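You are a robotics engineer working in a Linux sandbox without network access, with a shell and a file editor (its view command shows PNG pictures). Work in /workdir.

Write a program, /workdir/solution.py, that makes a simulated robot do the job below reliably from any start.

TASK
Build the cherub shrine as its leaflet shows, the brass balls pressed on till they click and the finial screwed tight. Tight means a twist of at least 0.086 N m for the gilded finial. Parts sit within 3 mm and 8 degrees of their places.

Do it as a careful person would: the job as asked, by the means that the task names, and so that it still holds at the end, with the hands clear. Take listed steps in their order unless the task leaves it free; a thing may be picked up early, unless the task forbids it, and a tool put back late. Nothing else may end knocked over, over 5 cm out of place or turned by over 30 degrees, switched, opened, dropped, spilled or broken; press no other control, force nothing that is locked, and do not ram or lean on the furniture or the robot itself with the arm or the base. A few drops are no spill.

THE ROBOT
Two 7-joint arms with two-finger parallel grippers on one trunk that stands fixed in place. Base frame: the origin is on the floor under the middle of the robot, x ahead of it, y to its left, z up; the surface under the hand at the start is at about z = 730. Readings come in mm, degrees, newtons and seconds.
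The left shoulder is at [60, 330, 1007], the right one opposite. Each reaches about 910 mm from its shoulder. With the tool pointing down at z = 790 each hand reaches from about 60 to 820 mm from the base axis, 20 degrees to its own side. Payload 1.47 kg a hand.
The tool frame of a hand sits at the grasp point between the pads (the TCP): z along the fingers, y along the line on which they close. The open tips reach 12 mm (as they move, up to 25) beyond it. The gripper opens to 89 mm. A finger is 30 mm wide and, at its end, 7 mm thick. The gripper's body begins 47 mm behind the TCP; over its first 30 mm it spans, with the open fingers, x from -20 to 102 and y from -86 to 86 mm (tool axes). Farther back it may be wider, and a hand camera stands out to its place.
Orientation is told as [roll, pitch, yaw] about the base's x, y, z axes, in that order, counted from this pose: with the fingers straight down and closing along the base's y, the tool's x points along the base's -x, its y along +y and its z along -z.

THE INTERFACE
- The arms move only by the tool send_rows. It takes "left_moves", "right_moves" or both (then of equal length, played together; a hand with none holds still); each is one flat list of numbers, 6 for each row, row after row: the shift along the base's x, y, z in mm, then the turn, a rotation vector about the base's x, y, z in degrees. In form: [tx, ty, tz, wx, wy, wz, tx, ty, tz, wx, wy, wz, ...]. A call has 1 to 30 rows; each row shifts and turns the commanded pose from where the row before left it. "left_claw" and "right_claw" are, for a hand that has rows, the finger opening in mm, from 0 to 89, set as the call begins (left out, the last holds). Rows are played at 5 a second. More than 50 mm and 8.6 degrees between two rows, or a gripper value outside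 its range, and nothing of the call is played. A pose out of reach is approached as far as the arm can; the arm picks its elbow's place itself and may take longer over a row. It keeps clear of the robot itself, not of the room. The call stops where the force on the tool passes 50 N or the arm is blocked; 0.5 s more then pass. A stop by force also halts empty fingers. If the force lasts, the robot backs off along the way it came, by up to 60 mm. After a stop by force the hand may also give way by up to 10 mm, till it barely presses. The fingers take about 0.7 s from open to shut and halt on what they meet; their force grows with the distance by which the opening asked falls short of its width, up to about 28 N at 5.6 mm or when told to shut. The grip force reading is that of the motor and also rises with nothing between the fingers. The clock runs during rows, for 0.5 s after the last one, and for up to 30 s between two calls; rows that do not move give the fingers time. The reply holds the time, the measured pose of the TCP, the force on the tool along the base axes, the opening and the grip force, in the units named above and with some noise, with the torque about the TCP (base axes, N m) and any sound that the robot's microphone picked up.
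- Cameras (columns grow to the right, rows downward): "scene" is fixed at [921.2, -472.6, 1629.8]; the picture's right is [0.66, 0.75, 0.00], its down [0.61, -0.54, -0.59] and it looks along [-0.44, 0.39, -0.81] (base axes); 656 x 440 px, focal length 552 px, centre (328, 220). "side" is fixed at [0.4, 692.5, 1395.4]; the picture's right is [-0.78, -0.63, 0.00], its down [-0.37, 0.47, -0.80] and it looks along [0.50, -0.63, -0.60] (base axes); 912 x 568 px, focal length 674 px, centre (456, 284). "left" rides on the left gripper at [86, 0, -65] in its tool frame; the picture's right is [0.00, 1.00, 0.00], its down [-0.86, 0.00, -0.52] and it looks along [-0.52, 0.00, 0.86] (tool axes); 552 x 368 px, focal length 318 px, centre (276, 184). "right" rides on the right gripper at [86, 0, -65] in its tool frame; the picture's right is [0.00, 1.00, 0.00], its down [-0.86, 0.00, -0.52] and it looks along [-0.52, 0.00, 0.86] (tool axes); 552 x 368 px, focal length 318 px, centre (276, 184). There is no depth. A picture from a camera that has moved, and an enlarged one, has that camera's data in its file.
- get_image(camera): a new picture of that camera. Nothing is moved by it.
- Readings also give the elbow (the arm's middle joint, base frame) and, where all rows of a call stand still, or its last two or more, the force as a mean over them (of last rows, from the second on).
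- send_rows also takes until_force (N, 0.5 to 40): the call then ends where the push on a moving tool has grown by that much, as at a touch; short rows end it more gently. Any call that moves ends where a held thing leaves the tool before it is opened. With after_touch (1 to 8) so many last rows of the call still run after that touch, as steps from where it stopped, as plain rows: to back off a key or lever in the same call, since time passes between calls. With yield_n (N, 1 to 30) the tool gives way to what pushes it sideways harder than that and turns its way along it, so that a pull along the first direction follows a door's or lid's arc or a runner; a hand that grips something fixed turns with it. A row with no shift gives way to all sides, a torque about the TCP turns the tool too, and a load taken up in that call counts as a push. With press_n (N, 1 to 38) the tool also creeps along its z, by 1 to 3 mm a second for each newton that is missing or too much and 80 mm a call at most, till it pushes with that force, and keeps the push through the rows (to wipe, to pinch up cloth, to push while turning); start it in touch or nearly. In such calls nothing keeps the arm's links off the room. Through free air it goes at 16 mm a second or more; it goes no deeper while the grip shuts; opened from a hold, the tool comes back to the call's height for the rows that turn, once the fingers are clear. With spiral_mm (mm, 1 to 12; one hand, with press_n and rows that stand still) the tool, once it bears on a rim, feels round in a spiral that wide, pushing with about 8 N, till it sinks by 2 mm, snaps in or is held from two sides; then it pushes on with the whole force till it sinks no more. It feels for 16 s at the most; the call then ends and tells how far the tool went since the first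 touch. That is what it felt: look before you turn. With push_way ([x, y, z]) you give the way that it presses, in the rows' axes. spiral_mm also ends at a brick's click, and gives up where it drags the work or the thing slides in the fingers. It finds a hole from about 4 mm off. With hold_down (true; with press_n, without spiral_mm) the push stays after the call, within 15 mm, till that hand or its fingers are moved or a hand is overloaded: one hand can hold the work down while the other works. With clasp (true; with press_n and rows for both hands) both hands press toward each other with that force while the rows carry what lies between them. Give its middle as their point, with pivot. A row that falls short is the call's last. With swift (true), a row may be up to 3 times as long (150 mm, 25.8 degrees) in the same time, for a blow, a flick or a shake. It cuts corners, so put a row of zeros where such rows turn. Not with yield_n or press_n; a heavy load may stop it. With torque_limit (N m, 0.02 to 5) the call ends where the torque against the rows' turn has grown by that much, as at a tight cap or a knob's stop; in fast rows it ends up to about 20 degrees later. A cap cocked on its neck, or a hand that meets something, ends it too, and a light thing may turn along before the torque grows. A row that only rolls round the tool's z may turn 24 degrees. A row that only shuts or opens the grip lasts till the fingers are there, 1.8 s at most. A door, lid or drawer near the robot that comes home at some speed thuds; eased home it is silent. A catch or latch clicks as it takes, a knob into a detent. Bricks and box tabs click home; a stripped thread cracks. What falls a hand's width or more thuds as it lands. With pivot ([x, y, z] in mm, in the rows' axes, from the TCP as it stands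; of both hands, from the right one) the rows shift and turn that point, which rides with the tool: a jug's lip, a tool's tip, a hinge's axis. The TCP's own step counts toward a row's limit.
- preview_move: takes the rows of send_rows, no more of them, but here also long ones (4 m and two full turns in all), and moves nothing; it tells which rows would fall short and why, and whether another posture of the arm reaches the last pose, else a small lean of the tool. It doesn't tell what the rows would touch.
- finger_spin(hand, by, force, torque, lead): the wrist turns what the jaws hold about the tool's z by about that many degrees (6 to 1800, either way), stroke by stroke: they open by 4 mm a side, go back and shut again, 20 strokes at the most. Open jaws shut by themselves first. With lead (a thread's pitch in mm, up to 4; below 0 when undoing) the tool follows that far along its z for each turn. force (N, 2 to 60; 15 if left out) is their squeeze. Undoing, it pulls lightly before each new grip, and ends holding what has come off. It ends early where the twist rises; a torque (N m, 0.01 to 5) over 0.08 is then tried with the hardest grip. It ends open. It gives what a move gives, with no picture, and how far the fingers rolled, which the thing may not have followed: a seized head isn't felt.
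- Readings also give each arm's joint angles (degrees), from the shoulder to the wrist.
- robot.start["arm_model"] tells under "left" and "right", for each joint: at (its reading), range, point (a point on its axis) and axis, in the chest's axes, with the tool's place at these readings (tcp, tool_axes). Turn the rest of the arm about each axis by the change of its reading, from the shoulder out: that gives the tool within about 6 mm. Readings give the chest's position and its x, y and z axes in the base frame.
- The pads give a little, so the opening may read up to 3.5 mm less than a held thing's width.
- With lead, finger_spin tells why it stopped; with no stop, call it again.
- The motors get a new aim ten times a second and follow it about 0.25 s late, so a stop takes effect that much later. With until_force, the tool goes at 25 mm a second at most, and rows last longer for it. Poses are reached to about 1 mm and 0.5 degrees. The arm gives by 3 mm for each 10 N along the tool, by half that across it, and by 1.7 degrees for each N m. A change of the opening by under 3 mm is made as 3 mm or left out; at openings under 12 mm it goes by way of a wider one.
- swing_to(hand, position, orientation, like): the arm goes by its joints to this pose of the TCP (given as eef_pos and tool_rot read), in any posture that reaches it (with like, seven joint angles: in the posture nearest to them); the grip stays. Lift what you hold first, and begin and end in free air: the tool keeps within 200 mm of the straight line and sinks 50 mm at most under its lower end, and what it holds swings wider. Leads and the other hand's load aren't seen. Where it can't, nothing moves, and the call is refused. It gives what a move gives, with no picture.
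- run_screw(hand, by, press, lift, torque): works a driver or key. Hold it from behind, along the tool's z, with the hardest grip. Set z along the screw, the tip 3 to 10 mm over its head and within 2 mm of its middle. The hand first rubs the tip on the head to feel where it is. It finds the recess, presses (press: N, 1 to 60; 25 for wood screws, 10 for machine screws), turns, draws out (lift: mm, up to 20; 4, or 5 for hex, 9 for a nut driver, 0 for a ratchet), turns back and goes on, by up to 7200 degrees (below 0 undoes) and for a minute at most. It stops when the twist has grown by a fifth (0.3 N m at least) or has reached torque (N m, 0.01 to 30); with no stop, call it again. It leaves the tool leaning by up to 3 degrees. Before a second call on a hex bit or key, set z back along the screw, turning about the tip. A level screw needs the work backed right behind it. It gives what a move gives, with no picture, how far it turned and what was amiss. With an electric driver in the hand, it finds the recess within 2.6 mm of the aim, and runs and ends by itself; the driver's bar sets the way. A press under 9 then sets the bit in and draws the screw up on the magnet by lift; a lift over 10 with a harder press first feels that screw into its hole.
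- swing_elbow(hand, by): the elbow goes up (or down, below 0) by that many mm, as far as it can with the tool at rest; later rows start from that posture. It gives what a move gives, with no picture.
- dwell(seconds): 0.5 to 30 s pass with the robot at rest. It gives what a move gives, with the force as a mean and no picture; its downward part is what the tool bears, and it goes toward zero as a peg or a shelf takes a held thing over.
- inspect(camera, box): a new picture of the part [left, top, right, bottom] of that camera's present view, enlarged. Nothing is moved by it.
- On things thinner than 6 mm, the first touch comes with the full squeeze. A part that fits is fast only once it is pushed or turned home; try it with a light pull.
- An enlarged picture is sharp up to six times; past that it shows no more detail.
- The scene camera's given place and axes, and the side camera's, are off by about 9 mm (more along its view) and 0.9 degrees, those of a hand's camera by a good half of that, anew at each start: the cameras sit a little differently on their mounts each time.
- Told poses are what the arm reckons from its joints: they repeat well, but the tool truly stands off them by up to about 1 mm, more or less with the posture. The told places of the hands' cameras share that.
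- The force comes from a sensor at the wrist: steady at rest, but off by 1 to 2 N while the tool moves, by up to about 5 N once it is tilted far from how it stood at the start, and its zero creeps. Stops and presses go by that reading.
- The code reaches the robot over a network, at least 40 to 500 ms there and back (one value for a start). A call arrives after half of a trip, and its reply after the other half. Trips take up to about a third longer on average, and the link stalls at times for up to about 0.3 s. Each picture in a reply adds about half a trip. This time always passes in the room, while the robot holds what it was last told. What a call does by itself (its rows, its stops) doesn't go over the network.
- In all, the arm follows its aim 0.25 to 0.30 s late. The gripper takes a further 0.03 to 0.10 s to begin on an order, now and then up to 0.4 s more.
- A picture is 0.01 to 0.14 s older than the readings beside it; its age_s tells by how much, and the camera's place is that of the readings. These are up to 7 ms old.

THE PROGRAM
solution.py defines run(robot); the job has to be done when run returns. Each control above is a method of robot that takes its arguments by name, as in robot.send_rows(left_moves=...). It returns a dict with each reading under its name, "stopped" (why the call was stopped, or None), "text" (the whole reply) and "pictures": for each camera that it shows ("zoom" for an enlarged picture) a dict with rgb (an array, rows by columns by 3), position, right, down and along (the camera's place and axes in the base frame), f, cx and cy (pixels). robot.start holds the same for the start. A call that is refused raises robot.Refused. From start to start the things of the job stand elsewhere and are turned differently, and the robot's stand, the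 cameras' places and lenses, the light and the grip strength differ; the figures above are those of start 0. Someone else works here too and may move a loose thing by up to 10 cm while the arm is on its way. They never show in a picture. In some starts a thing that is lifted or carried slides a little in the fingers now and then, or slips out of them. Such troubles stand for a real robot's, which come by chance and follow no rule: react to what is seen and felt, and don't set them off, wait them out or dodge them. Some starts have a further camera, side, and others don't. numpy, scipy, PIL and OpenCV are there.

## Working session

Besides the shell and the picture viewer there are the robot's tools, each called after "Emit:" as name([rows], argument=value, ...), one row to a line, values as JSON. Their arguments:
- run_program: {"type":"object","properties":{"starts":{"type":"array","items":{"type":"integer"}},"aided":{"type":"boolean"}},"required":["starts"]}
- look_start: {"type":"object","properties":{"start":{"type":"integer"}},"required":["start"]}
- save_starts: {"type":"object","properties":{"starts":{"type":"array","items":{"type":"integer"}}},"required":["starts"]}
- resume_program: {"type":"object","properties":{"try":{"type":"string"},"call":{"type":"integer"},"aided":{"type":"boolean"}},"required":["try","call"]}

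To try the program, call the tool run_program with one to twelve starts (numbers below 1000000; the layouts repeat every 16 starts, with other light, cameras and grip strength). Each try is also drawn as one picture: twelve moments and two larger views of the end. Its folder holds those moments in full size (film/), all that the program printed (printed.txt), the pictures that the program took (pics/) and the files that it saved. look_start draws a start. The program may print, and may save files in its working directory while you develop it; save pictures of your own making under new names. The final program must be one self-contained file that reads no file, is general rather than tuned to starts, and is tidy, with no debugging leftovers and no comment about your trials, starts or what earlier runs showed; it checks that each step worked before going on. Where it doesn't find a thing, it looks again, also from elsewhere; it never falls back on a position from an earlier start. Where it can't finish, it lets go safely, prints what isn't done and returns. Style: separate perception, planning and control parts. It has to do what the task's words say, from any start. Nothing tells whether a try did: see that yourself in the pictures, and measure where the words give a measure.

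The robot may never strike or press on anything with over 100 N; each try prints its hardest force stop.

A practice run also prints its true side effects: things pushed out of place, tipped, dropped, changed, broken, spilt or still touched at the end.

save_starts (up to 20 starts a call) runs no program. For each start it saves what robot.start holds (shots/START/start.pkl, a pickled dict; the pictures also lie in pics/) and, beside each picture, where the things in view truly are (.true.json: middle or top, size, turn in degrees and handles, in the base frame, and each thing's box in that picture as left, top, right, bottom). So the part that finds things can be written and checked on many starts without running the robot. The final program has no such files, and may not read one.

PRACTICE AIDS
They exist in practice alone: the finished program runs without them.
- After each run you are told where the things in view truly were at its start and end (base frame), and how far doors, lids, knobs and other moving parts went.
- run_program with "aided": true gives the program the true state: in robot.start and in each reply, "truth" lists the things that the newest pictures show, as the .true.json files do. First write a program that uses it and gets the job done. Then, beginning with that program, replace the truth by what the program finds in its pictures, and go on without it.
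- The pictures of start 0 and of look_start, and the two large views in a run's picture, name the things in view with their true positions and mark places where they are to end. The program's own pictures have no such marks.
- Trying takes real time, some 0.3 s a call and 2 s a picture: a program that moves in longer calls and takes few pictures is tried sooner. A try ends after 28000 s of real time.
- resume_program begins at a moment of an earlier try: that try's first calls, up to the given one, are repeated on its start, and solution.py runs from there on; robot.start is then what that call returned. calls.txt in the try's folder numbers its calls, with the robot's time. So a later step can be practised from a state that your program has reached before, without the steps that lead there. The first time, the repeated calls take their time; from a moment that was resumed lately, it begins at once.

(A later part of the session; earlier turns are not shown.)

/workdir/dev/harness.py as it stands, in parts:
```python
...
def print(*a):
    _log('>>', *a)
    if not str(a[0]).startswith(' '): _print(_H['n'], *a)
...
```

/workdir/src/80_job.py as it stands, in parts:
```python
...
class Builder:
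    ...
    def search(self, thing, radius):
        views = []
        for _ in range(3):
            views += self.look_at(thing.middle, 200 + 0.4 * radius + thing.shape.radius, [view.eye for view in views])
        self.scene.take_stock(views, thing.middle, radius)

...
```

```bash
cd /workdir; cat src/70_hand.py src/80_job.py dev/harness.py dev/lib.py dev/mk.sh dev/ed.py
```

```text
# ---------------------------------------------------------------------------
# Control: one hand's moves, grip and camera
# ---------------------------------------------------------------------------


class Setback(Exception):
    """Something didn't go as planned."""


class Link:
    """The robot's controls and its newest readings."""

    def __init__(self, robot):
        self.robot, self.readings = robot, dict(robot.start)

    def call(self, control, **arguments):
        try:
            reply = getattr(self.robot, control)(**arguments)
        except self.robot.Refused as refusal:
            raise Setback(f"{control} was refused: {refusal}") from refusal
        self.readings.update(reply)
        return reply


class Hand:
    """A gripper with its camera. `held` is the part in it, in the tool's frame."""

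    def __init__(self, link, side):
        self.link, self.side, self.arm = link, side, Arm(side, link.readings)
        self.lens = link.readings["pictures"][side]
        self.mount, self.cast, self.held = CAMERA, (0, 0), None

    def reading(self, name):
        return np.array(self.link.readings[f"{self.side}_{name}"], float)

    @property
    def tool(self):
        roll, pitch, yaw = self.reading("tool_rot")
        return shift(*self.reading("eef_pos")) @ turn(z=yaw) @ turn(y=pitch) @ turn(x=roll) @ DOWN

    @property
    def gap(self):
        return float(self.reading("finger_gap"))

    @property
    def part(self):
        """The part in the hand, where it is now."""
        return self.held.at(self.tool @ self.held.pose)

    def play(self, rows, claw=None, **options):
        options[f"{self.side}_moves"] = np.ravel(rows).round(3).tolist()
        if claw is not None:
            options[f"{self.side}_claw"] = float(claw)
        return self.link.call("send_rows", **options)

    def set_gap(self, opening):
        if abs(opening - self.gap) > 2:
            self.play(np.zeros((2, 6)), opening)

    def way_to(self, goal):
        return np.r_[(goal - self.tool)[:3, 3], turn_between(self.tool, goal)]

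    def slide(self, *goals, pace=15.0, **options):
        """Goes straight from pose to pose, by about `pace` mm a row."""
        poses = [self.tool, *goals]
        ways = [np.r_[(end - start)[:3, 3], turn_between(start, end)] for start, end in zip(poses, poses[1:])]
        counts = np.array([max(length(way[:3]) / pace, length(way[3:]) / 5) for way in ways])
        counts = (counts * min(1, (30 - len(ways)) / (counts.sum() + 1e-9))).astype(int) + 1
        return self.play(np.repeat(ways / counts[:, None], counts, 0), **options)

    def beside(self, tool, back=0.0, up=0.0):
        """A pose behind or above another, as far as the arm reaches."""
        pose = shift(z=up) @ tool @ shift(z=-back)
        return self.arm.within_reach(pose[None])[0]

    def back_off(self):
        tool = self.tool
        self.slide(tool @ shift(z=-10), self.beside(tool, back=30), self.beside(tool, back=STANDOFF))

    def swing(self, goal):
        angles = Rotation.from_matrix((goal @ DOWN)[:3, :3]).as_euler("xyz", degrees=True)
        reply = self.link.call("swing_to", hand=self.side, position=goal[:3, 3].tolist(), orientation=angles.tolist(),
                               like=self.arm.postures(goal[None])[0][0].tolist())
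        if length(self.way_to(goal)) > 8:
            raise Setback(f"the {self.side} arm fell short: {reply['stopped']}")

    def settle(self):
        self.link.call("dwell", seconds=0.5)

    def picture(self, box=None):
        if box is None:
            return self.link.call("get_image", camera=self.side)["pictures"][self.side]
        return self.link.call("inspect", camera=self.side, box=[float(edge) for edge in box])["pictures"]["zoom"]

    def view(self, box=None):
        picture, tool = self.picture(box), self.tool
        axes = np.column_stack([picture[axis] for axis in ("right", "down", "along")])
        tool[:3, :3] = Rotation.from_matrix(axes @ CAMERA[:3, :3].T).as_matrix()
        hiders = fingers(self.gap, tool) + ([self.part] if self.held else [])
        return View(picture, tool @ self.mount, hiders, cast=self.cast)

    def box_around(self, points, margin):
        """The part of the camera's view, shaped like the whole, that shows points with a margin in pixels."""
        pixels = View(self.lens, self.tool @ self.mount).project(points)
        whole = np.array(self.lens["rgb"].shape[1::-1])
        low, high = np.clip([pixels.min(0) - margin, pixels.max(0) + margin], 0, whole)
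        size = whole * np.clip(((high - low) / whole).max(), 1 / 5, 1)
        corner = np.clip((low + high - size) / 2, 0, whole - size)
        return np.r_[corner, corner + size]
# ---------------------------------------------------------------------------
# Control: looking, taking, seating, and the job as a whole
# ---------------------------------------------------------------------------

QUARTERS = [(left, top, left + 288, top + 192) for top in (0, 176) for left in (0, 264)]


class Builder:
    def __init__(self, robot):
        self.link = Link(robot)
        self.hands = {hand.arm: hand for hand in (Hand(self.link, "left"), Hand(self.link, "right"))}
        self.scene = None

    def obstacles(self, hand):
        return self.scene.bodies() + robot_bodies(hand.arm, self.hands)

    def travel(self, hand, goal):
        poses = route(hand.arm, hand.reading("joint angles"), goal, load_balls(hand.gap, hand.held), self.obstacles(hand))
        if poses is None:
            raise Setback(f"the {hand.side} arm has no clear way")
        for pose in poses:
            hand.swing(pose)

    def park(self, hand):
        if length(hand.way_to(hand.arm.rest)) > 10:
            self.travel(hand, hand.arm.rest)

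    def go(self, hand, goal):
        for other in self.hands.values():
            if other is not hand:
                self.park(other)
        self.travel(hand, goal)
        hand.settle()

    def get_ready(self):
        ahead, down = [], []
        for hand in self.hands.values():
            hand.swing(shift(400, 170 * hand.arm.outward, 1180) @ DOWN @ turn(y=-40))
        for hand in self.hands.values():
            shots = []
            for gap, box in ((60, (96, 128, 456, 368)), (25, (141, 188, 411, 368))):
                hand.set_gap(gap)
                shots.append((hand.view(box), hand.gap))
            hand.mount = camera_mount(shots)
            ahead.append(hand.view())
        for hand in self.hands.values():
            hand.slide(shift(330, 170 * hand.arm.outward, 1180) @ DOWN, claw=15)
            hand.settle()
            down.append(hand.view())
            hand.cast = down[-1].cast = colour_cast(down[-1])
        self.scene = find_bench(down, ahead)

    def look_at(self, point, distance, earlier=(), boxes=(None,)):
        options = {hand: viewpoint(arm, hand.reading("joint angles"), point, distance, hand_balls(WIDEST),
                                   self.obstacles(hand), earlier) for arm, hand in self.hands.items() if not hand.held}
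        hand = min(options, key=lambda hand: options[hand][0])
        self.go(hand, options[hand][1])
        return [hand.view(box) for box in boxes]

    def survey(self):
        views = []
        for x, y in [(-110, 120), (-110, 360), (130, 360), (110, 120), (110, -120), (110, -330), (-110, -330), (-110, -120)]:
            views += self.look_at(transform(self.scene.board.pose, (x, y, 0)), 400, boxes=QUARTERS)
        for view in views:
            view.doubt = 0.6
        self.scene.take_stock(views, self.scene.board.middle, 800)

    def search(self, thing, radius):
        views = []
        for _ in range(3):
            views += self.look_at(thing.middle, 200 + 0.4 * radius + thing.shape.radius, [view.eye for view in views])
        self.scene.take_stock(views, thing.middle, radius)

    def pick(self, move):
        hand, thing, scene = self.hands[move.arm], move.thing, self.scene
        self.go(hand, hand.beside(move.pick, back=STANDOFF))
        hand.set_gap(move.grasp.opening)
        view = hand.view(hand.box_around(thing.corners, 25))
        seen, result = recognise([thing], [view], scene.hiders([thing]), 2)
        if seen.support < 0.3:
            self.search(thing, 130)
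            raise Setback(f"the {thing.kind.name} isn't where it was")
        tool = min(equivalents(seen) @ move.grasp.tool, key=lambda tool: length(turn_between(tool, move.pick)))
        hand.slide(hand.beside(tool, back=50))
        hand.slide(hand.beside(tool, back=30), tool @ shift(z=-10), tool, pace=4, until_force=6)
        if length(hand.way_to(tool)[:3]) > 3:
            hand.back_off()
            raise Setback(f"the fingers met something above the {thing.kind.name}")
        hand.set_gap(0)
        if not -4 < hand.gap - move.grasp.width < 2.5:
            hand.set_gap(move.grasp.opening)
            hand.back_off()
            raise Setback(f"the fingers missed the {thing.kind.name}")
        off = (inverse(hand.tool) @ tool)[:3, 3] * (1, 0, 1)
        hand.held = seen.at(shift(*off) @ (inverse(tool) @ seen.pose if seen.kind is COG else inverse(move.grasp.tool)))
        scene.loose.remove(thing)
        hand.slide(shift(z=STAND_DEPTH + 3) @ hand.tool, hand.beside(tool, up=STAND_DEPTH + LIFT), pace=7)

    def check_hold(self, hand, view):
        own = copy.copy(view)
        own.pose, own.hiders, own.doubt = hand.mount, fingers(hand.gap), 0
        result = fit(hand.held, [own], [1.0, 0.4, 0.5, 0.7, 1.5, 0.7], 1.2)
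        if result.support < 0.25:
            raise Setback(f"the {hand.held.kind.name} has slipped")
        hand.held = hand.held.at(result.pose)

    def check_shrine(self, views, host, reach):
        scene = self.scene
        thing = scene.shrine[host]
        result = fit(thing, views, [reach, reach, 0.4, 0, 0, reach / 2], reach, scene.hiders([thing]), count=500)
        if result.support < 0.3:
            raise Setback("the shrine isn't where it was")
        moved = result.pose @ inverse(thing.pose)
        scene.shrine[host:] = [part.at(moved @ part.pose) for part in scene.shrine[host:]]

    def lower(self, hand, tool, force=4):
        """Lowers the hand to a pose, slowly where it begins and ends, and stops at a touch."""
        way = hand.way_to(tool)
        total = length(way[:3])
        sizes = np.minimum(1 + np.maximum(np.minimum(np.arange(30), np.arange(30)[::-1]) - 4, 0), 4)
        count = int(min(total, 10 + (total - 10) / 3)) + 1
        sizes = np.r_[sizes[:count // 2], sizes[30 - (count - count // 2):]]
        return hand.play(np.outer(sizes / sizes.sum(), way), until_force=force)

    def let_go(self, hand, move):
        part = hand.part
        hand.set_gap(move.grasp.opening)
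        hand.held = None
        hand.back_off()
        return part

    def set_down(self, move):
        hand = self.hands[move.arm]
        self.go(hand, hand.beside(move.place, up=STAND_DEPTH + LIFT))
        self.check_hold(hand, hand.view(hand.box_around(hand.part.corners, 15)))
        tool = tool_for(hand.held, move.goal.at(move.place @ inverse(move.grasp.tool)), move.place)
        hand.slide(shift(z=8) @ tool)
        self.lower(hand, shift(z=-0.5) @ tool)
        self.let_go(hand, move)
        self.scene.loose.append(move.goal)

    def aim(self, move, step):
        hand, scene, kind = self.hands[move.arm], self.scene, step.kind
        self.go(hand, hand.beside(move.place, up=kind.engagement + LIFT))
        wide = hand.view()
        self.check_shrine([wide], 0, 3)
        if step.host:
            self.check_shrine([wide], step.host, 2)
        self.check_hold(hand, wide)
        hand.slide(shift(z=kind.engagement + 12) @ tool_for(hand.held, scene.seat(step), move.place), pace=8)
        hand.settle()
        mouth = scene.seat(step).corners
        mouth = mouth[mouth[:, 2] < mouth[:, 2].min() + 2] + kind.engagement * UP
        close = hand.view(hand.box_around(np.r_[hand.part.corners, mouth], 25))
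        self.check_hold(hand, close)
        self.check_shrine([wide, close], step.host, 1)
        hand.slide(shift(z=kind.engagement + 3) @ tool_for(hand.held, scene.seat(step), move.place), pace=3)

    def insert(self, move, step):
        hand, scene, kind = self.hands[move.arm], self.scene, step.kind
        home = tool_for(hand.held, scene.seat(step), move.place)
        self.lower(hand, shift(z=hand.way_to(home)[2] - 1.5) @ hand.tool)
        print("  lowered", kind.name, hand.way_to(home).round(2))
        if hand.way_to(home)[2] < -2.5:
            hand.play(np.zeros((5, 6)), press_n=30 if kind is BALL else 8, spiral_mm=3, push_way=[0, 0, -1])
            print("  spiral", kind.name, hand.way_to(home).round(2))
        if kind is FINIAL:
            self.link.call("finger_spin", hand=hand.side, by=1800, torque=0.12, lead=1)
            print("  spun", kind.name, hand.way_to(home).round(2))
        part = self.let_go(hand, move)
        scene.shrine.append(scene.seat(step))

    def do(self, step):
        scene = self.scene
        parts = [thing for thing in scene.loose if thing.kind is step.kind]
        seat = scene.seat(step)
        move = Planner(scene, list(self.hands), seat).first_move(parts)
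        if np.isinf(move.cost):
            raise Setback(f"no way to take the {step.kind.name}")
        self.pick(move)
        if move.goal is seat:
            self.aim(move, step)
            self.insert(move, step)
        else:
            self.set_down(move)

    def build(self):
        while len(self.scene.shrine) < len(STEPS):
            self.do(STEPS[len(self.scene.shrine)])
        for hand in self.hands.values():
            self.park(hand)


def run(robot):
    builder = Builder(robot)
    builder.get_ready()
    builder.survey()
    builder.build()

# ======================= development harness (not part of the final program) =======================
import pickle, time, os, traceback, functools, io
np.set_printoptions(precision=2, suppress=True, linewidth=200)
def _vec(T): return np.r_[T[:3,3], turn_between(np.eye(4), T)]
class _P(pickle.Pickler):
    def persistent_id(self, o):
        if isinstance(o, _Proxy): return 'ROBOT'
        return _IDS.get(id(o))
class _U(pickle.Unpickler):
    def persistent_load(self, k): return _H.get('robot') if k == 'ROBOT' else eval(k, globals())
def _dump(o, f):
    with open(f, 'wb') as h: _P(h).dump(o)
def _load(f): return _U(open(f, 'rb')).load()
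_H = dict(n=0, k=0)
_IDS = {}
for _n, _o in list(globals().items()):
    if isinstance(_o, (Kind, Shape)) or isinstance(_o, type) and _o.__module__ == Kind.__module__: _IDS[id(_o)] = _n
    if isinstance(_o, Kind): _IDS[id(_o.shape)] = _n + '.shape'
for _n, _o in enumerate(STEPS): _IDS[id(_o)] = f'STEPS[{_n}]'
def _log(*a):
    with open('log.txt', 'a') as f: _print(*a, file=f)
import builtins; _print = builtins.print
def print(*a):
    _log('>>', *a)
    if not str(a[0]).startswith(' '): _print(_H['n'], *a)
class _Proxy:
    def __init__(s, r): s.r = r; s.start = r.start; s.Refused = r.Refused
    def __getattr__(s, name):
        def f(**k):
            side = k.get('hand') or k.get('camera') or ('left' if 'left_moves' in k else 'right' if 'right_moves' in k else _H.get('side', 'left')); _H['side'] = side
            d = {a.replace(side + '_', ''): (f"{len(v)//6}x{np.reshape(v, (-1, 6)).sum(0).round(1).tolist()}" if a.endswith('moves') else np.round(v, 1).tolist() if not isinstance(v, (str, bool)) else v) for a, v in k.items() if a not in ('like', 'hand', 'camera')}
            _H['n'] += 1
            try: r = getattr(s.r, name)(**k)
            except s.Refused as e: _log(_H['n'], name, d, 'REFUSED', e); raise
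            if side + '_eef_pos' in r:
                extra = ' '.join(l for l in r['text'].split('\n') if not l.startswith(('time_s', 'left_', 'right_', 'chest')))
                g = lambda n: str(r.get(side + '_' + n)).replace(', ', ' ')
                _log(_H['n'], 't%.0f' % r['time_s'], side[0], name, '' if name in ('dwell', 'swing_to') else str(d).replace("'", '').replace(', ', ' '), '->', g('eef_pos'), g('tool_rot'), 'F' + g('force'), 'g' + g('finger_gap'), extra)
                _H['t'] = r['time_s']
            else: _log(_H['n'], side[0], name, d)
            if r.get('truth'): _H['truth'] = r['truth']
            return r
        return f
def _draw(view, body, hiders, size=(400, 300)):
    im = (255 * (view.rgb / 255.) ** .7).astype(np.uint8)
    uv = view.project(body.corners); lo, hi = np.clip([uv.min(0), uv.max(0)], 0, im.shape[1::-1])
    k = min(np.array(size) / (hi - lo + 30)); o = np.array(size) / 2 - k * (lo + hi) / 2
    im = cv2.warpAffine(im, np.c_[k * np.eye(2), o], size, flags=cv2.INTER_CUBIC)
    t = Trace(body, view, hiders, 500); t.search(body.pose, .25)
    for u, q in zip(np.round(view.project(t.origins) * k + o).astype(int), t.support(body.pose)):
        if 0 <= u[0] < size[0] and 0 <= u[1] < size[1]: im[u[1], u[0]] = (0, 90, 255) if q > .4 else (255, 0, 0)
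    return im
def _note(tag, body, result, views, hiders, args):
    _H['k'] += 1; os.makedirs('fits', exist_ok=True); name = f"fits/{_H['n']:04d}_{_H['k']:03d}_{tag}_{body.kind.name.split()[-1]}"
    d = np.r_[transform(result.pose, body.shape.middle) - body.middle, turn_between(body.pose, result.pose)]
    _log('  FIT', name[5:], 'sup %.2f ext %.0f' % (result.support, result.extent), 'moved', d.round(2))
    if views: cv2.imwrite(name + '.png', _draw(views[-1], Body(body.shape, result.pose), hiders)[..., ::-1])
    _dump(args, name + '.pkl')
_fit, _recognise = fit, recognise
import sys as _sys
def fit(body, views, slack, reach, hiders=(), **k):
    r = _fit(body, views, slack, reach, hiders, **k); who = _sys._getframe(1).f_code.co_name
    if 'robot' in _H and who not in ('fitted', 'camera_mount', '<genexpr>', '<listcomp>', '<lambda>'): _note(who, body, r, views, hiders, (body, views, slack, reach, hiders))
    return r
def recognise(guesses, views, hiders, reach):
    t, r = _recognise(guesses, views, hiders, reach); who = _sys._getframe(1).f_code.co_name
    if 'robot' in _H and who != 'find': _note(who, guesses[0], r, views, hiders, (guesses, views, hiders, reach))
    return t, r
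def _wrap(cls, name, before=None, after=None):
    f = getattr(cls, name)
    @functools.wraps(f)
    def g(*a, **k):
        if 'robot' not in _H: return f(*a, **k)
        if before: before(*a, **k)
        t = time.process_time(); r = f(*a, **k)
        if after: after(r, time.process_time() - t, *a, **k)
        return r
    setattr(cls, name, g)
def _ck(tag):
    def f(*a, **k):
        os.makedirs('ck', exist_ok=True); _dump(a, f"ck/{_H['n']:04d}_{tag}.pkl"); _log('CK', _H['n'], tag, *[x.kind.name for x in a if isinstance(x, Step)])
    return f
def _desc(t): return f"{t.kind.name} {t.middle.round().astype(int).tolist()} up{t.pose[2,2]:.1f} s{t.support:.2f}"
for _n in ('do', 'aim', 'insert'): _wrap(Builder, _n, _ck(_n))
_wrap(Scene, 'take_stock', _ck('stock'), lambda r, t, s, v, c, rad: _log('STOCK %.1fs' % t, {k.name: n for k, n in s.surplus().items() if n}, '; '.join(_desc(x) for x in s.shrine[:1] + s.loose if length((x.middle - c)[:2]) < rad)))
_wrap(Builder, 'pick', lambda b, m: _log('MOVE', m.arm.side, _desc(m.thing), '->', m.goal.middle.round(), 'cost %.1f' % m.cost, 'w', m.grasp.width, 'lean', angle_between(m.pick[:3, 2], -UP).round(), angle_between(m.place[:3, 2], -UP).round()))
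_run = run
def run(robot):
    _H['robot'] = robot = _Proxy(robot); t0 = time.time()
    try: (_resume if '_resume' in globals() else _run)(robot)
    except Exception: _print(_H['n'], traceback.format_exc()[-700:]); _log(traceback.format_exc())
    _print('calls', _H['n'], 'robot s', _H.get('t'), 'real %.0f cpu %.0f' % (time.time() - t0, time.process_time()))
import glob,sys,pickle,time,os
sys.path.insert(0,'/workdir/dev')
for _f in sorted(glob.glob('/workdir/src/*.py')): exec(compile(open(_f).read(),_f,'exec'))
exec(compile(open('/workdir/dev/harness.py').read(),'harness','exec')); print=_print; ld=_load; dump=_dump; desc=_desc; ovl=_draw
from sheet import sheet,gam
np.set_printoptions(precision=2,suppress=True,linewidth=170)
def rectify(p,T,xr,yr,s,g=0.6,tick=10):
    X,Y=np.meshgrid(np.arange(xr[0],xr[1],1/s),np.arange(yr[1],yr[0],-1/s))
    W=transform(inverse(p['T'])@T,np.stack([X,Y,0*X],-1))
    uv=W[...,:2]/W[...,2:]*p['f']+[p['cx']-.5,p['cy']-.5]
    im=gam(cv2.remap(p['rgb'],uv.astype('f'),None,cv2.INTER_CUBIC),g); o=im.copy()
    for x in range(-1000,1000,tick):
        if xr[0]<x<xr[1]:
            u=int(round((x-xr[0])*s)); o[:,u]=(255,0,0) if x==0 else (0,255,255)
            if x%(2*tick)==0: cv2.putText(im,str(x),(u-8,im.shape[0]-3),0,.35,(255,0,0),1)
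        if yr[0]<x<yr[1]:
            v=int(round((yr[1]-x)*s)); o[v]=(255,0,0) if x==0 else (0,255,255)
            if x%(2*tick)==0: cv2.putText(im,str(x),(0,v+3),0,.35,(255,0,0),1)
    return cv2.addWeighted(im,.8,o,.2,0)
def told(p):
    T=np.eye(4); T[:3]=np.column_stack([p[k] for k in("right","down","along","position")]); return T
def vec(T): return np.r_[T[:3,3],turn_between(np.eye(4),T)]
def mat(x): return shift(*x[:3])@turn(*x[3:])
def load(s): return pickle.load(open(glob.glob(f'/workdir/runs/00[67]_start{s}/data.pkl')[0],'rb'))
def mkview(p,mount):
    T=told(p)@inverse(CAMERA); T[:3,3]=p['read'][p['cam']+'_eef_pos']
    v=View(p,T@mount,fingers(p['read'][p['cam']+'_finger_gap'],T)); v.tool=T; v.tag=p['tag']; v.cam=p['cam']; return v

def survey_data(s):
    M=pickle.load(open('/workdir/dev/mounts.pkl','rb')); D=load(s); V=[mkview(p,M[s,p['cam']]) for p in D['pics']]
    cast={v.cam:colour_cast(v) for v in V if v.tag=='over'}
    for v in V: v.cast=cast[v.cam]; v.doubt=.6
    return D,V
#!/bin/bash
# mk.sh [final | extra.py ...]
cd /workdir
python3 - "$@" <<'P'
import glob,sys
s='\n\n'.join(open(f).read().strip('\n')+'\n' for f in sorted(glob.glob('src/*.py')))
if sys.argv[1:]!=['final']: s+=''.join(open(f).read() for f in ['dev/harness.py']+sys.argv[1:])
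open('solution.py','w').write(s); compile(s,'solution.py','exec')
P
def sub(p,*pairs):
    p='/workdir/'+p; s=open(p).read()
    for a,b in zip(pairs[::2],pairs[1::2]):
        assert s.count(a)==1,(p,s.count(a),a)
        s=s.replace(a,b)
    open(p,'w').write(s)
def between(p,a,b,new):
    p='/workdir/'+p; s=open(p).read(); assert s.count(a)==1,(p,s.count(a),a); i=s.index(a); j=s.index(b,i+1) if b else len(s)
    open(p,'w').write(s[:i]+new+s[j:])
```

```bash
cd /workdir/runs/008_start1; ls; ls film; wc log.txt; sed -n 60,135p log.txt | cut -c1-260
```

```text
calls.txt
ck
film
film.png
fits
log.txt
pics
printed.txt
solution.py
00_0s.png
01_24s.png
02_48s.png
03_97s.png
04_122s.png
05_155s.png
06_194s.png
07_239s.png
08_298s.png
09_394s.png
10_507s.png
11_623s.png
  486  9207 51689 log.txt
60 r inspect {'box': [264.0, 0.0, 552.0, 192.0]}
61 r inspect {'box': [0.0, 176.0, 288.0, 368.0]}
62 r inspect {'box': [264.0, 176.0, 552.0, 368.0]}
63 t60 r swing_to  -> [400.6 -104.2 1041.7] [0.0 31.3 -60.2] F[0.2 0.2 0.3] g14.9 
64 t62 r dwell  -> [400.6 -104.3 1041.8] [0.0 31.3 -60.2] F[0.2 0.0 0.3] g14.9 
65 r inspect {'box': [0.0, 0.0, 288.0, 192.0]}
66 r inspect {'box': [264.0, 0.0, 552.0, 192.0]}
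67 r inspect {'box': [0.0, 176.0, 288.0, 368.0]}
68 r inspect {'box': [264.0, 176.0, 552.0, 368.0]}
CK 68 stock
STOCK 17.2s {'cog': -1} plinth [524, 51, 777] up1.0 s0.75; cherub panel [618, -251, 808] up1.0 s0.67; medallion [540, -240, 764] up1.0 s0.66; wing [541, -120, 775] up1.0 s0.61; wing [611, -121, 775] up1.0 s0.70; deck [444, 290, 757] up1.0 s0.75; timer case [63
CK 68 do leg
MOVE left leg [439, 405, 757] up1.0 s0.65 -> [575. 121. 777.] cost 0.0 w 21 lean 0.0 0.0
69 t85 r swing_to  -> [285.2 -424.8 1129.4] [0.0 0.0 180.0] F[0.4 0.1 0.4] g14.9 
70 t87 l swing_to  -> [439.5 405.2 842.4] [0.1 0.0 -150.0] F[-0.1 -0.3 0.0] g14.9 
71 t89 l dwell  -> [439.4 405.2 842.7] [0.2 0.1 -150.0] F[-0.1 -0.2 -0.1] g14.9 
72 t90 l send_rows {moves: 2x[0.0 0.0 0.0 0.0 0.0 0.0] claw: 32.0} -> [439.5 405.2 842.7] [0.2 0.1 -150.0] F[-0.1 -0.2 0.0] g31.9 left joints allow a turn about the tool's z of: [190.0, -150.0]
73 l inspect {'box': [190.7, 117.2, 353.8, 225.9]}
  FIT 0073_001_pick_leg sup 0.73 ext 216 moved [-0.21 -1.01  0.11  0.    0.    3.17]
74 t92 l send_rows {moves: 2x[-0.7 -1.0 -20.4 0.1 0.2 0.0]} -> [438.4 404.3 822.1] [-0.4 0.0 -150.1] F[-0.2 0.1 0.0] g31.9 left joints allow a turn about the tool's z of: [190.0, -150.0]
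75 t95 l send_rows {until_force: 6 moves: 14x[0.4 -0.1 -49.8 -0.3 -0.2 0.1]} -> [438.8 404.6 772.1] [0.1 -0.2 -150.0] F[0.1 -0.3 -0.1] g31.9 left joints allow a turn about the tool's z of: [200.0, -160.0]
76 t97 l send_rows {moves: 2x[0.0 0.0 0.0 0.0 0.0 0.0] claw: 0.0} -> [438.9 404.6 772.4] [0.1 -0.1 -150.0] F[0.0 -0.1 0.2] g20.8 left joints allow a turn about the tool's z of: [200.0, -160.0]
77 t99 l send_rows {moves: 7x[-0.1 -0.4 43.9 0.1 -0.0 0.0]} -> [438.6 403.8 816.0] [0.1 -0.1 -150.0] F[-0.1 -0.1 -0.2] g20.8 left joints allow a turn about the tool's z of: [190.0, -150.0]
CK 77 aim leg
78 t102 l swing_to  -> [574.5 121.2 873.2] [0.0 0.0 45.1] F[-0.1 0.0 -0.1] g20.8 
79 t104 l dwell  -> [574.4 121.2 873.2] [0.0 0.0 45.2] F[0.1 -0.1 -0.3] g20.8 
80 l get_image {}
  FIT 0080_002_check_shrine_plinth sup 0.88 ext 712 moved [-1.26 -0.26  0.03  0.   -0.   -0.19]
  FIT 0080_003_check_hold_leg sup 0.55 ext 145 moved [-0.27  0.09  0.01 -0.    0.06  0.01]
81 t105 l send_rows {moves: 3x[-1.0 -0.9 -18.0 0.0 -0.0 -0.2]} -> [573.6 120.4 855.0] [0.1 0.0 44.7] F[0.0 -0.3 -0.1] g20.8 left joints allow a turn about the tool's z of: [70.0, -320.0]
82 t107 l dwell  -> [573.8 120.3 855.5] [0.1 0.0 44.7] F[-0.2 0.0 0.0] g20.8 
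83 l inspect {'box': [144.7, 174.4, 401.1, 345.3]}
  FIT 0083_004_check_hold_leg sup 0.72 ext 142 moved [ 0.29 -0.05 -0.26  0.14 -0.03 -0.02]
  FIT 0083_005_check_shrine_plinth sup 0.86 ext 820 moved [ 0.03 -0.04  0.16  0.   -0.   -0.02]
84 t109 l send_rows {moves: 4x[-0.2 0.2 -9.4 0.0 0.0 0.3]} -> [573.8 120.3 845.7] [0.0 0.0 45.2] F[-0.2 0.0 -0.1] g20.8 left joints allow a turn about the tool's z of: [70.0, -320.0]
CK 84 insert leg
85 t115 l send_rows {until_force: 4 moves: 26x[0.0 0.0 -55.1 0.0 0.0 0.0]} -> [573.8 120.2 792.4] [0.0 0.0 45.2] F[-0.3 -0.2 1.6] g20.8 left joints allow a turn about the tool's z of: [100.0, -320.0]
>>   lowered leg [-0.16  0.3  -0.27  0.11  0.08 -0.2 ]
86 t116 l send_rows {moves: 2x[0.0 0.0 0.0 0.0 0.0 0.0] claw: 32.0} -> [573.4 120.2 791.6] [0.0 0.0 45.2] F[-0.1 -0.4 0.2] g31.9 left joints allow a turn about the tool's z of: [100.0, -320.0]
87 t118 l send_rows {moves: 6x[0.0 0.0 70.0 0.0 0.0 0.0]} -> [574.2 120.2 861.9] [0.0 0.0 45.2] F[0.0 -0.4 -0.5] g31.9 left joints allow a turn about the tool's z of: [70.0, -320.0]
CK 87 do leg
MOVE left leg [371, 107, 757] up1.0 s0.69 -> [573. -19. 777.] cost 0.0 w 21 lean 0.0 0.0
88 t122 l swing_to  -> [370.5 106.3 842.0] [-0.3 0.1 90.2] F[0.2 -0.3 0.0] g31.9 
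89 t123 l dwell  -> [370.6 106.8 842.2] [-0.2 0.1 90.1] F[0.1 -0.3 -0.7] g31.9 
90 l inspect {'box': [191.5, 116.4, 354.9, 225.3]}
  FIT 0090_006_pick_leg sup 0.71 ext 181 moved [ 0.27 -1.74 -0.05  0.   -0.   -0.21]
91 t124 l send_rows {moves: 2x[0.5 -2.0 -20.1 0.1 0.2 -0.1]} -> [371.2 104.9 822.0] [-0.2 0.1 90.1] F[0.0 -0.3 0.3] g31.9 left joints allow a turn about the tool's z of: [120.0, -230.0]
92 t128 l send_rows {until_force: 6 moves: 14x[-0.1 -0.1 -49.9 0.1 0.2 -0.1]} -> [371.3 104.8 772.6] [0.2 -0.1 89.9] F[0.1 -0.2 0.0] g31.9 left joints allow a turn about the tool's z of: [120.0, -270.0]
93 t129 l send_rows {moves: 2x[0.0 0.0 0.0 0.0 0.0 0.0] claw: 0.0} -> [371.2 104.9 772.5] [0.2 -0.1 89.9] F[0.1 -0.4 -0.2] g20.8 left joints allow a turn about the tool's z of: [120.0, -270.0]
94 t132 l send_rows {moves: 7x[-0.1 -0.1 43.6 -0.1 -0.2 0.1]} -> [370.7 104.8 815.9] [0.3 -0.1 89.9] F[0.5 -0.1 -0.7] g20.8 left joints allow a turn about the tool's z of: [120.0, -230.0]
CK 94 aim leg
95 t134 l swing_to  -> [572.2 -19.6 873.0] [-0.1 -0.2 45.0] F[0.0 0.3 -0.4] g20.8 
96 t135 l dwell  -> [573.0 -19.1 873.1] [-0.1 -0.2 45.1] F[0.0 -0.2 -0.1] g20.8 
97 l get_image {}
  FIT 0097_007_check_shrine_plinth sup 0.72 ext 1708 moved [ 1.43  0.63  0.1   0.   -0.    0.06]
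  FIT 0097_008_check_hold_leg sup 0.54 ext 142 moved [ 0.12  0.03 -0.11  0.18  0.03 -0.  ]
98 t137 l send_rows {moves: 3x[1.4 0.6 -17.4 0.1 0.3 -0.1]} -> [574.3 -19.0 856.1] [0.2 0.3 45.1] F[0.0 -0.4 -0.3] g20.8 left joints allow a turn about the tool's z of: [90.0, -300.0]
99 t138 l dwell  -> [574.0 -18.3 856.2] [0.2 0.3 45.1] F[0.0 -0.2 -0.1] g20.8 
100 l inspect {'box': [145.5, 173.4, 400.2, 343.2]}
  FIT 0100_009_check_hold_leg sup 0.70 ext 149 moved [ 0.42 -0.01 -0.35  0.08 -0.08 -0.  ]
  FIT 0100_010_check_shrine_plinth sup 0.73 ext 1917 moved [ 0.14 -0.24  0.01  0.   -0.   -0.1 ]
101 t140 l send_rows {moves: 4x[0.7 -0.2 -9.8 0.2 -0.1 -0.1]} -> [574.8 -18.8 846.2] [0.1 -0.1 44.6] F[0.0 -0.1 -0.1] g20.8 left joints allow a turn about the tool's z of: [90.0, -300.0]
CK 101 insert leg
102 t147 l send_rows {until_force: 4 moves: 26x[0.0 0.0 -55.3 0.0 0.0 0.0]} -> [574.5 -18.9 792.6] [0.1 -0.1 44.6] F[0.1 -0.1 0.2] g20.8 left joints allow a turn about the tool's z of: [100.0, -300.0] stopped in row 26 (left hand): the force on the tool change
>>   lowered leg [ 0.22  0.41 -0.23  0.    0.22  0.4 ]
103 t148 l send_rows {moves: 2x[0.0 0.0 0.0 0.0 0.0 0.0] claw: 32.0} -> [574.5 -18.8 792.6] [0.1 -0.1 44.6] F[-0.1 -0.3 0.0] g31.6 left joints allow a turn about the tool's z of: [100.0, -300.0]
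104 t150 l send_rows {moves: 6x[0.0 -0.2 70.0 0.0 0.0 0.0]} -> [574.7 -18.3 862.8] [0.1 -0.1 44.6] F[-0.4 0.0 -0.2] g31.6 left joints allow a turn about the tool's z of: [90.0, -300.0]
CK 104 do leg
MOVE left leg [572, 212, 757] up1.0 s0.67 -> [515. 122. 777.] cost 0.0 w 21 lean 0.0 0.0
105 t153 l swing_to  -> [587.8 98.8 893.8] [-0.1 -0.3 74.8] F[0.1 -0.3 0.1] g31.6 
106 t154 l swing_to  -> [572.4 214.1 842.1] [0.1 0.3 105.1] F[-0.3 0.5 -0.1] g31.6 
107 t155 l dwell  -> [572.3 212.4 841.9] [0.1 -0.1 105.0] F[0.1 -0.3 -0.1] g31.6 
108 l inspect {'box': [192.0, 116.6, 355.7, 225.8]}
  FIT 0108_011_pick_leg sup 0.79 ext 189 moved [ 0.14  0.23 -0.    0.   -0.    1.7 ]
109 t157 l send_rows {moves: 2x[-0.3 0.1 -19.7 -0.1 -0.1 0.0]} -> [570.9 212.2 822.4] [0.2 -0.1 105.0] F[-0.1 -0.2 0.6] g31.6 left joints allow a turn about the tool's z of: [150.0, -270.0]
110 t161 l send_rows {until_force: 6 moves: 15x[1.1 0.3 -50.2 -0.0 -0.2 0.0]} -> [572.7 213.2 772.2] [-0.3 0.2 105.0] F[0.4 -0.1 0.1] g31.6 left joints allow a turn about the tool's z of: [150.0, -270.0]
```

```bash
cd /workdir; cat > dev/lg.py <<'E'
#!/usr/bin/env python3
# lg.py RUN [from to] [-g regex] : compact log view
import sys,re,glob
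a=sys.argv[1:]; g=None; W=230
if '-g' in a: i=a.index('-g'); g=a[i+1]; del a[i:i+2]
if '-w' in a: i=a.index('-w'); W=int(a[i+1]); del a[i:i+2]
d=sorted(glob.glob('/workdir/runs/*'+a[0]) if '_' in a[0] else glob.glob('/workdir/runs/*_start'+a[0]))[-1]
lo,hi=(int(a[1]),int(a[2])) if len(a)>2 else (0,1e9); n=0
for l in open(d+'/log.txt'):
    m=re.match(r'(\d+) ',l)
    if m: n=int(m.group(1))
    if not lo<=n<=hi: continue
    if g and not re.search(g,l): continue
    if not g and re.match(r'\d+ (\w (inspect|get_image)|t\d+ \w dwell)',l): continue
    l=re.sub(r"(left|right) joints allow a turn about the tool's z of: \[.*?\] ?",'',l.rstrip())
    l=l.replace('send_rows','rows').replace('[0.0 0.0 0.0 0.0 0.0 0.0]','0').replace('-0.0 ','0 ').replace('-0.0]','0]')
    l=re.sub(r'(\d)\.0?(?=[ \]}])',r'\1',l); l=re.sub(r' +',' ',l)
    print(l[:W])
E
chmod +x dev/lg.py; dev/lg.py 008_start1 -g '^>>|MOVE|spiral|STOCK|stopped|sound|click' -w 330
```

```text
STOCK 17.2s {'cog': -1} plinth [524, 51, 777] up1 s0.75; cherub panel [618, -251, 808] up1 s0.67; medallion [540, -240, 764] up1 s0.66; wing [541, -120, 775] up1 s0.61; wing [611, -121, 775] up1 s0.70; deck [444, 290, 757] up1 s0.75; timer case [632, 394, 816] up1 s0.62; candle [466, -136, 768] up1 s0.38; ball [418, -367, 739] u
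MOVE left leg [439, 405, 757] up1 s0.65 -> [575 121 777] cost 0 w 21 lean 0 0.0
>> lowered leg [-0.16 0.3 -0.27 0.11 0.08 -0.2 ]
MOVE left leg [371, 107, 757] up1 s0.69 -> [573 -19 777] cost 0 w 21 lean 0 0.0
102 t147 l rows {until_force: 4 moves: 26x[0 0 -55.3 0 0 0]} -> [574.5 -18.9 792.6] [0.1 -0.1 44.6] F[0.1 -0.1 0.2] g20.8 stopped in row 26 (left hand): the force on the tool changed by as much as was asked; the commanded pose now lies on the row's line, as far along as the tool got
>> lowered leg [ 0.22 0.41 -0.23 0 0.22 0.4 ]
MOVE left leg [572, 212, 757] up1 s0.67 -> [515 122 777] cost 0 w 21 lean 0 0.0
120 t179 l rows {until_force: 4 moves: 26x[0 0 -55.4 0 0 0]} -> [515.3 121.3 792.6] [-1.1 0.2 15] F[0.1 -0.3 0.6] g20.8 stopped in row 26 (left hand): the force on the tool changed by as much as was asked; the commanded pose now lies on the row's line, as far along as the tool got
>> lowered leg [-0.13 0.4 -0.71 0.35 0.29 -0 ]
MOVE left leg [537, 388, 757] up1 s0.64 -> [513 -19 777] cost 0 w 21 lean 0 0.0
139 t214 l rows {until_force: 4 moves: 26x[0 0 -55.6 0 0 0]} -> [514.4 -19.3 792.1] [-0.4 -0.2 -0.4] F[0.1 -0.2 1.1] g20.5 stopped in row 26 (left hand): the force on the tool changed by as much as was asked; the commanded pose now lies on the row's line, as far along as the tool got
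>> lowered leg [ 0.23 0.5 0.33 0.15 -0 0.4 ]
MOVE left deck [444, 290, 757] up1 s0.75 -> [545 51 808] cost 10.2 w 84 lean 8 7.0
>> lowered deck [-0.25 0.43 -0.7 -0.29 0.1 -0.14]
MOVE left ball [364, -241, 751] up1 s0.85 -> [575 121 814] cost 0 w 19 lean 0 0.0
178 t281 l rows {until_force: 4 moves: 12x[0 0 -13.6 0 0 0]} -> [574.4 120.5 833.3] [0.2 -1.1 150] F[0.4 -0.7 1.4] g18.9 stopped in row 11 (left hand): the force on the tool changed by as much as was asked; the commanded pose now lies on the row's line, as far along as the tool got
>> lowered ball [-0.52 0.47 -2.81 0.02 0.02 -0 ]
179 t298 l rows {press_n: 30 spiral_mm: 3 push_way: [0 0 -1] moves: 5x0} -> [576.7 120.8 832.7] [0 -0.8 149.5] F[-0.1 2 8] g18.9 the left tool went since the first touch: [2.4, 0.2, -0.1]
>> spiral ball [-2.82 0.17 -2.21 -0 0.38 0.5 ]
MOVE left ball [337, 46, 751] up1 s0.81 -> [573 -19 814] cost 0 w 19 lean 0 0.0
197 t328 l rows {until_force: 4 moves: 12x[0 0 -13.5 0 0 0]} -> [577.4 -19.5 834.1] [0.2 -0.3 15] F[-0.1 -0.4 1.6] g18.9 stopped in row 12 (left hand): the force on the tool changed by as much as was asked; the commanded pose now lies on the row's line, as far along as the tool got
>> lowered ball [-0.52 0.2 -2.25 0.13 -0.43 -0 ]
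MOVE left ball [348, -34, 751] up1 s0.87 -> [516 120 814] cost 0 w 19 lean 0 0.0
214 t357 l rows {until_force: 4 moves: 12x[0 0 -13.5 0 0 0]} -> [516.3 120.9 833.2] [0.1 -1.3 15.2] F[0.1 -0.7 1] g18.9 stopped in row 10 (left hand): the force on the tool changed by as much as was asked; the commanded pose now lies on the row's line, as far along as the tool got
>> lowered ball [-0.3 -0.02 -2.63 0.09 -0.11 -0.2 ]
215 t374 l rows {press_n: 30 spiral_mm: 3 push_way: [0 0 -1] moves: 5x0} -> [518.4 122.6 833.1] [0.1 -1.2 14.2] F[-4.2 1.2 10.5] g18.9 the left tool went since the first touch: [1.9, 2.1, -0.1]
>> spiral ball [-2.4 -1.72 -2.53 0.12 -0.2 0.8 ]
MOVE right ball [418, -367, 739] up1 s0.84 -> [516 -19 814] cost 0.1 w 19 lean 0 0.0
235 t412 r rows {until_force: 4 moves: 12x[0 0 -13.6 0 0 0]} -> [519.8 -17.8 833.9] [-0.3 -1 -29.7] F[0.3 0.3 1.4] g18.9 stopped in row 9 (right hand): the force on the tool changed by as much as was asked; the commanded pose now lies on the row's line, as far along as the tool got
>> lowered ball [ 0.04 -0.11 -3.56 0.32 -0.37 -0.29]
236 t429 r rows {press_n: 30 spiral_mm: 3 push_way: [0 0 -1] moves: 5x0} -> [520.8 -15.4 833.7] [0 -1 -30.9] F[-2.2 0.5 7.2] g18.9 the right tool went since the first touch: [1.0, 2.1, -0.1]
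>> spiral ball [-0.96 -2.51 -3.36 0.06 -0.22 0.9 ]
MOVE left timer case [632, 394, 816] up1 s0.62 -> [558 52 870] cost 0 w 50 lean 0 0.0
256 t466 l rows {until_force: 4 moves: 11x[0 0 -12.2 0 0 0]} -> [558.2 54.7 922.3] [0.5 0.2 -90.2] F[-0.3 -0.4 1.5] g49.6 stopped in row 6 (left hand): the force on the tool changed by as much as was asked; the commanded pose now lies on the row's line, as far along as the tool got
>> lowered timer case [-1.08 0.38 -9.48 0.22 0.1 -0 ]
257 t474 l rows {press_n: 8 spiral_mm: 3 push_way: [0 0 -1] moves: 5x0} -> [553.6 53.4 913.3] [0.2 0.3 -90.7] F[0.2 -0.1 1.2] g49.6 the left tool went since the first touch: [-4.9, -1.2, -8.7] stopped in row 5 (left hand): it sank and bears again, or is held from two sides; the commanded pose is now the measured one
>> spiral timer case [ 3.52 1.68 -0.48 0.12 -0.2 0.5 ]
MOVE right cherub panel [618, -251, 808] up1 s0.67 -> [520 56 863] cost 0.2 w 3 lean 0 0.0
278 t512 r rows {until_force: 4 moves: 11x[0 0 -11.8 0 0 0]} -> [523.5 54 952] [0.3 1.9 -90.5] F[0.9 0.4 1.6] g2.5 stopped in row 8 (right hand): the force on the tool changed by as much as was asked; the commanded pose now lies on the row's line, as far along as the tool got
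>> lowered cherub panel [-0.37 -0.45 -6.72 -0.32 0.02 0.23]
279 t530 r rows {press_n: 8 spiral_mm: 3 push_way: [0 0 -1] moves: 5x0} -> [523.3 52.8 949] [0.7 2.5 -90.6] F[0.1 0 8.3] g2.5 the right tool went since the first touch: [-1.6, -0.8, -2.7]
>> spiral cherub panel [-0.17 0.75 -3.72 -0.92 0.42 0.35]
MOVE left wing [541, -120, 775] up1 s0.61 -> [559 -29 914] cost 0.1 w 5.6 lean 1 0.0
300 t564 l rows {until_force: 4 moves: 13x[0 0 -19 0 0 0]} -> [556.5 -17.2 942.2] [0.6 1.3 89] F[-0.2 0.2 2.1] g5.9 stopped in row 7 (left hand): the force on the tool changed by as much as was asked; the commanded pose now lies on the row's line, as far along as the tool got
>> lowered wing [ 0.49 0.25 -14.16 0.23 -0.32 0.16]
301 t582 l rows {press_n: 8 spiral_mm: 3 push_way: [0 0 -1] moves: 5x0} -> [556.6 -18.2 942] [0.1 1.5 89.4] F[0.8 -1.7 9.1] g5.9 the left tool went since the first touch: [-0.5, 0.2, -0.1]
>> spiral wing [ 0.39 1.25 -13.96 0.44 0.17 -0.25]
MOVE left wing [611, -121, 775] up1 s0.70 -> [559 139 914] cost 0.6 w 5.6 lean 2 0.0
>> lowered wing [-0.05 -0.18 -0.39 -0.02 0.07 -0.29]
```

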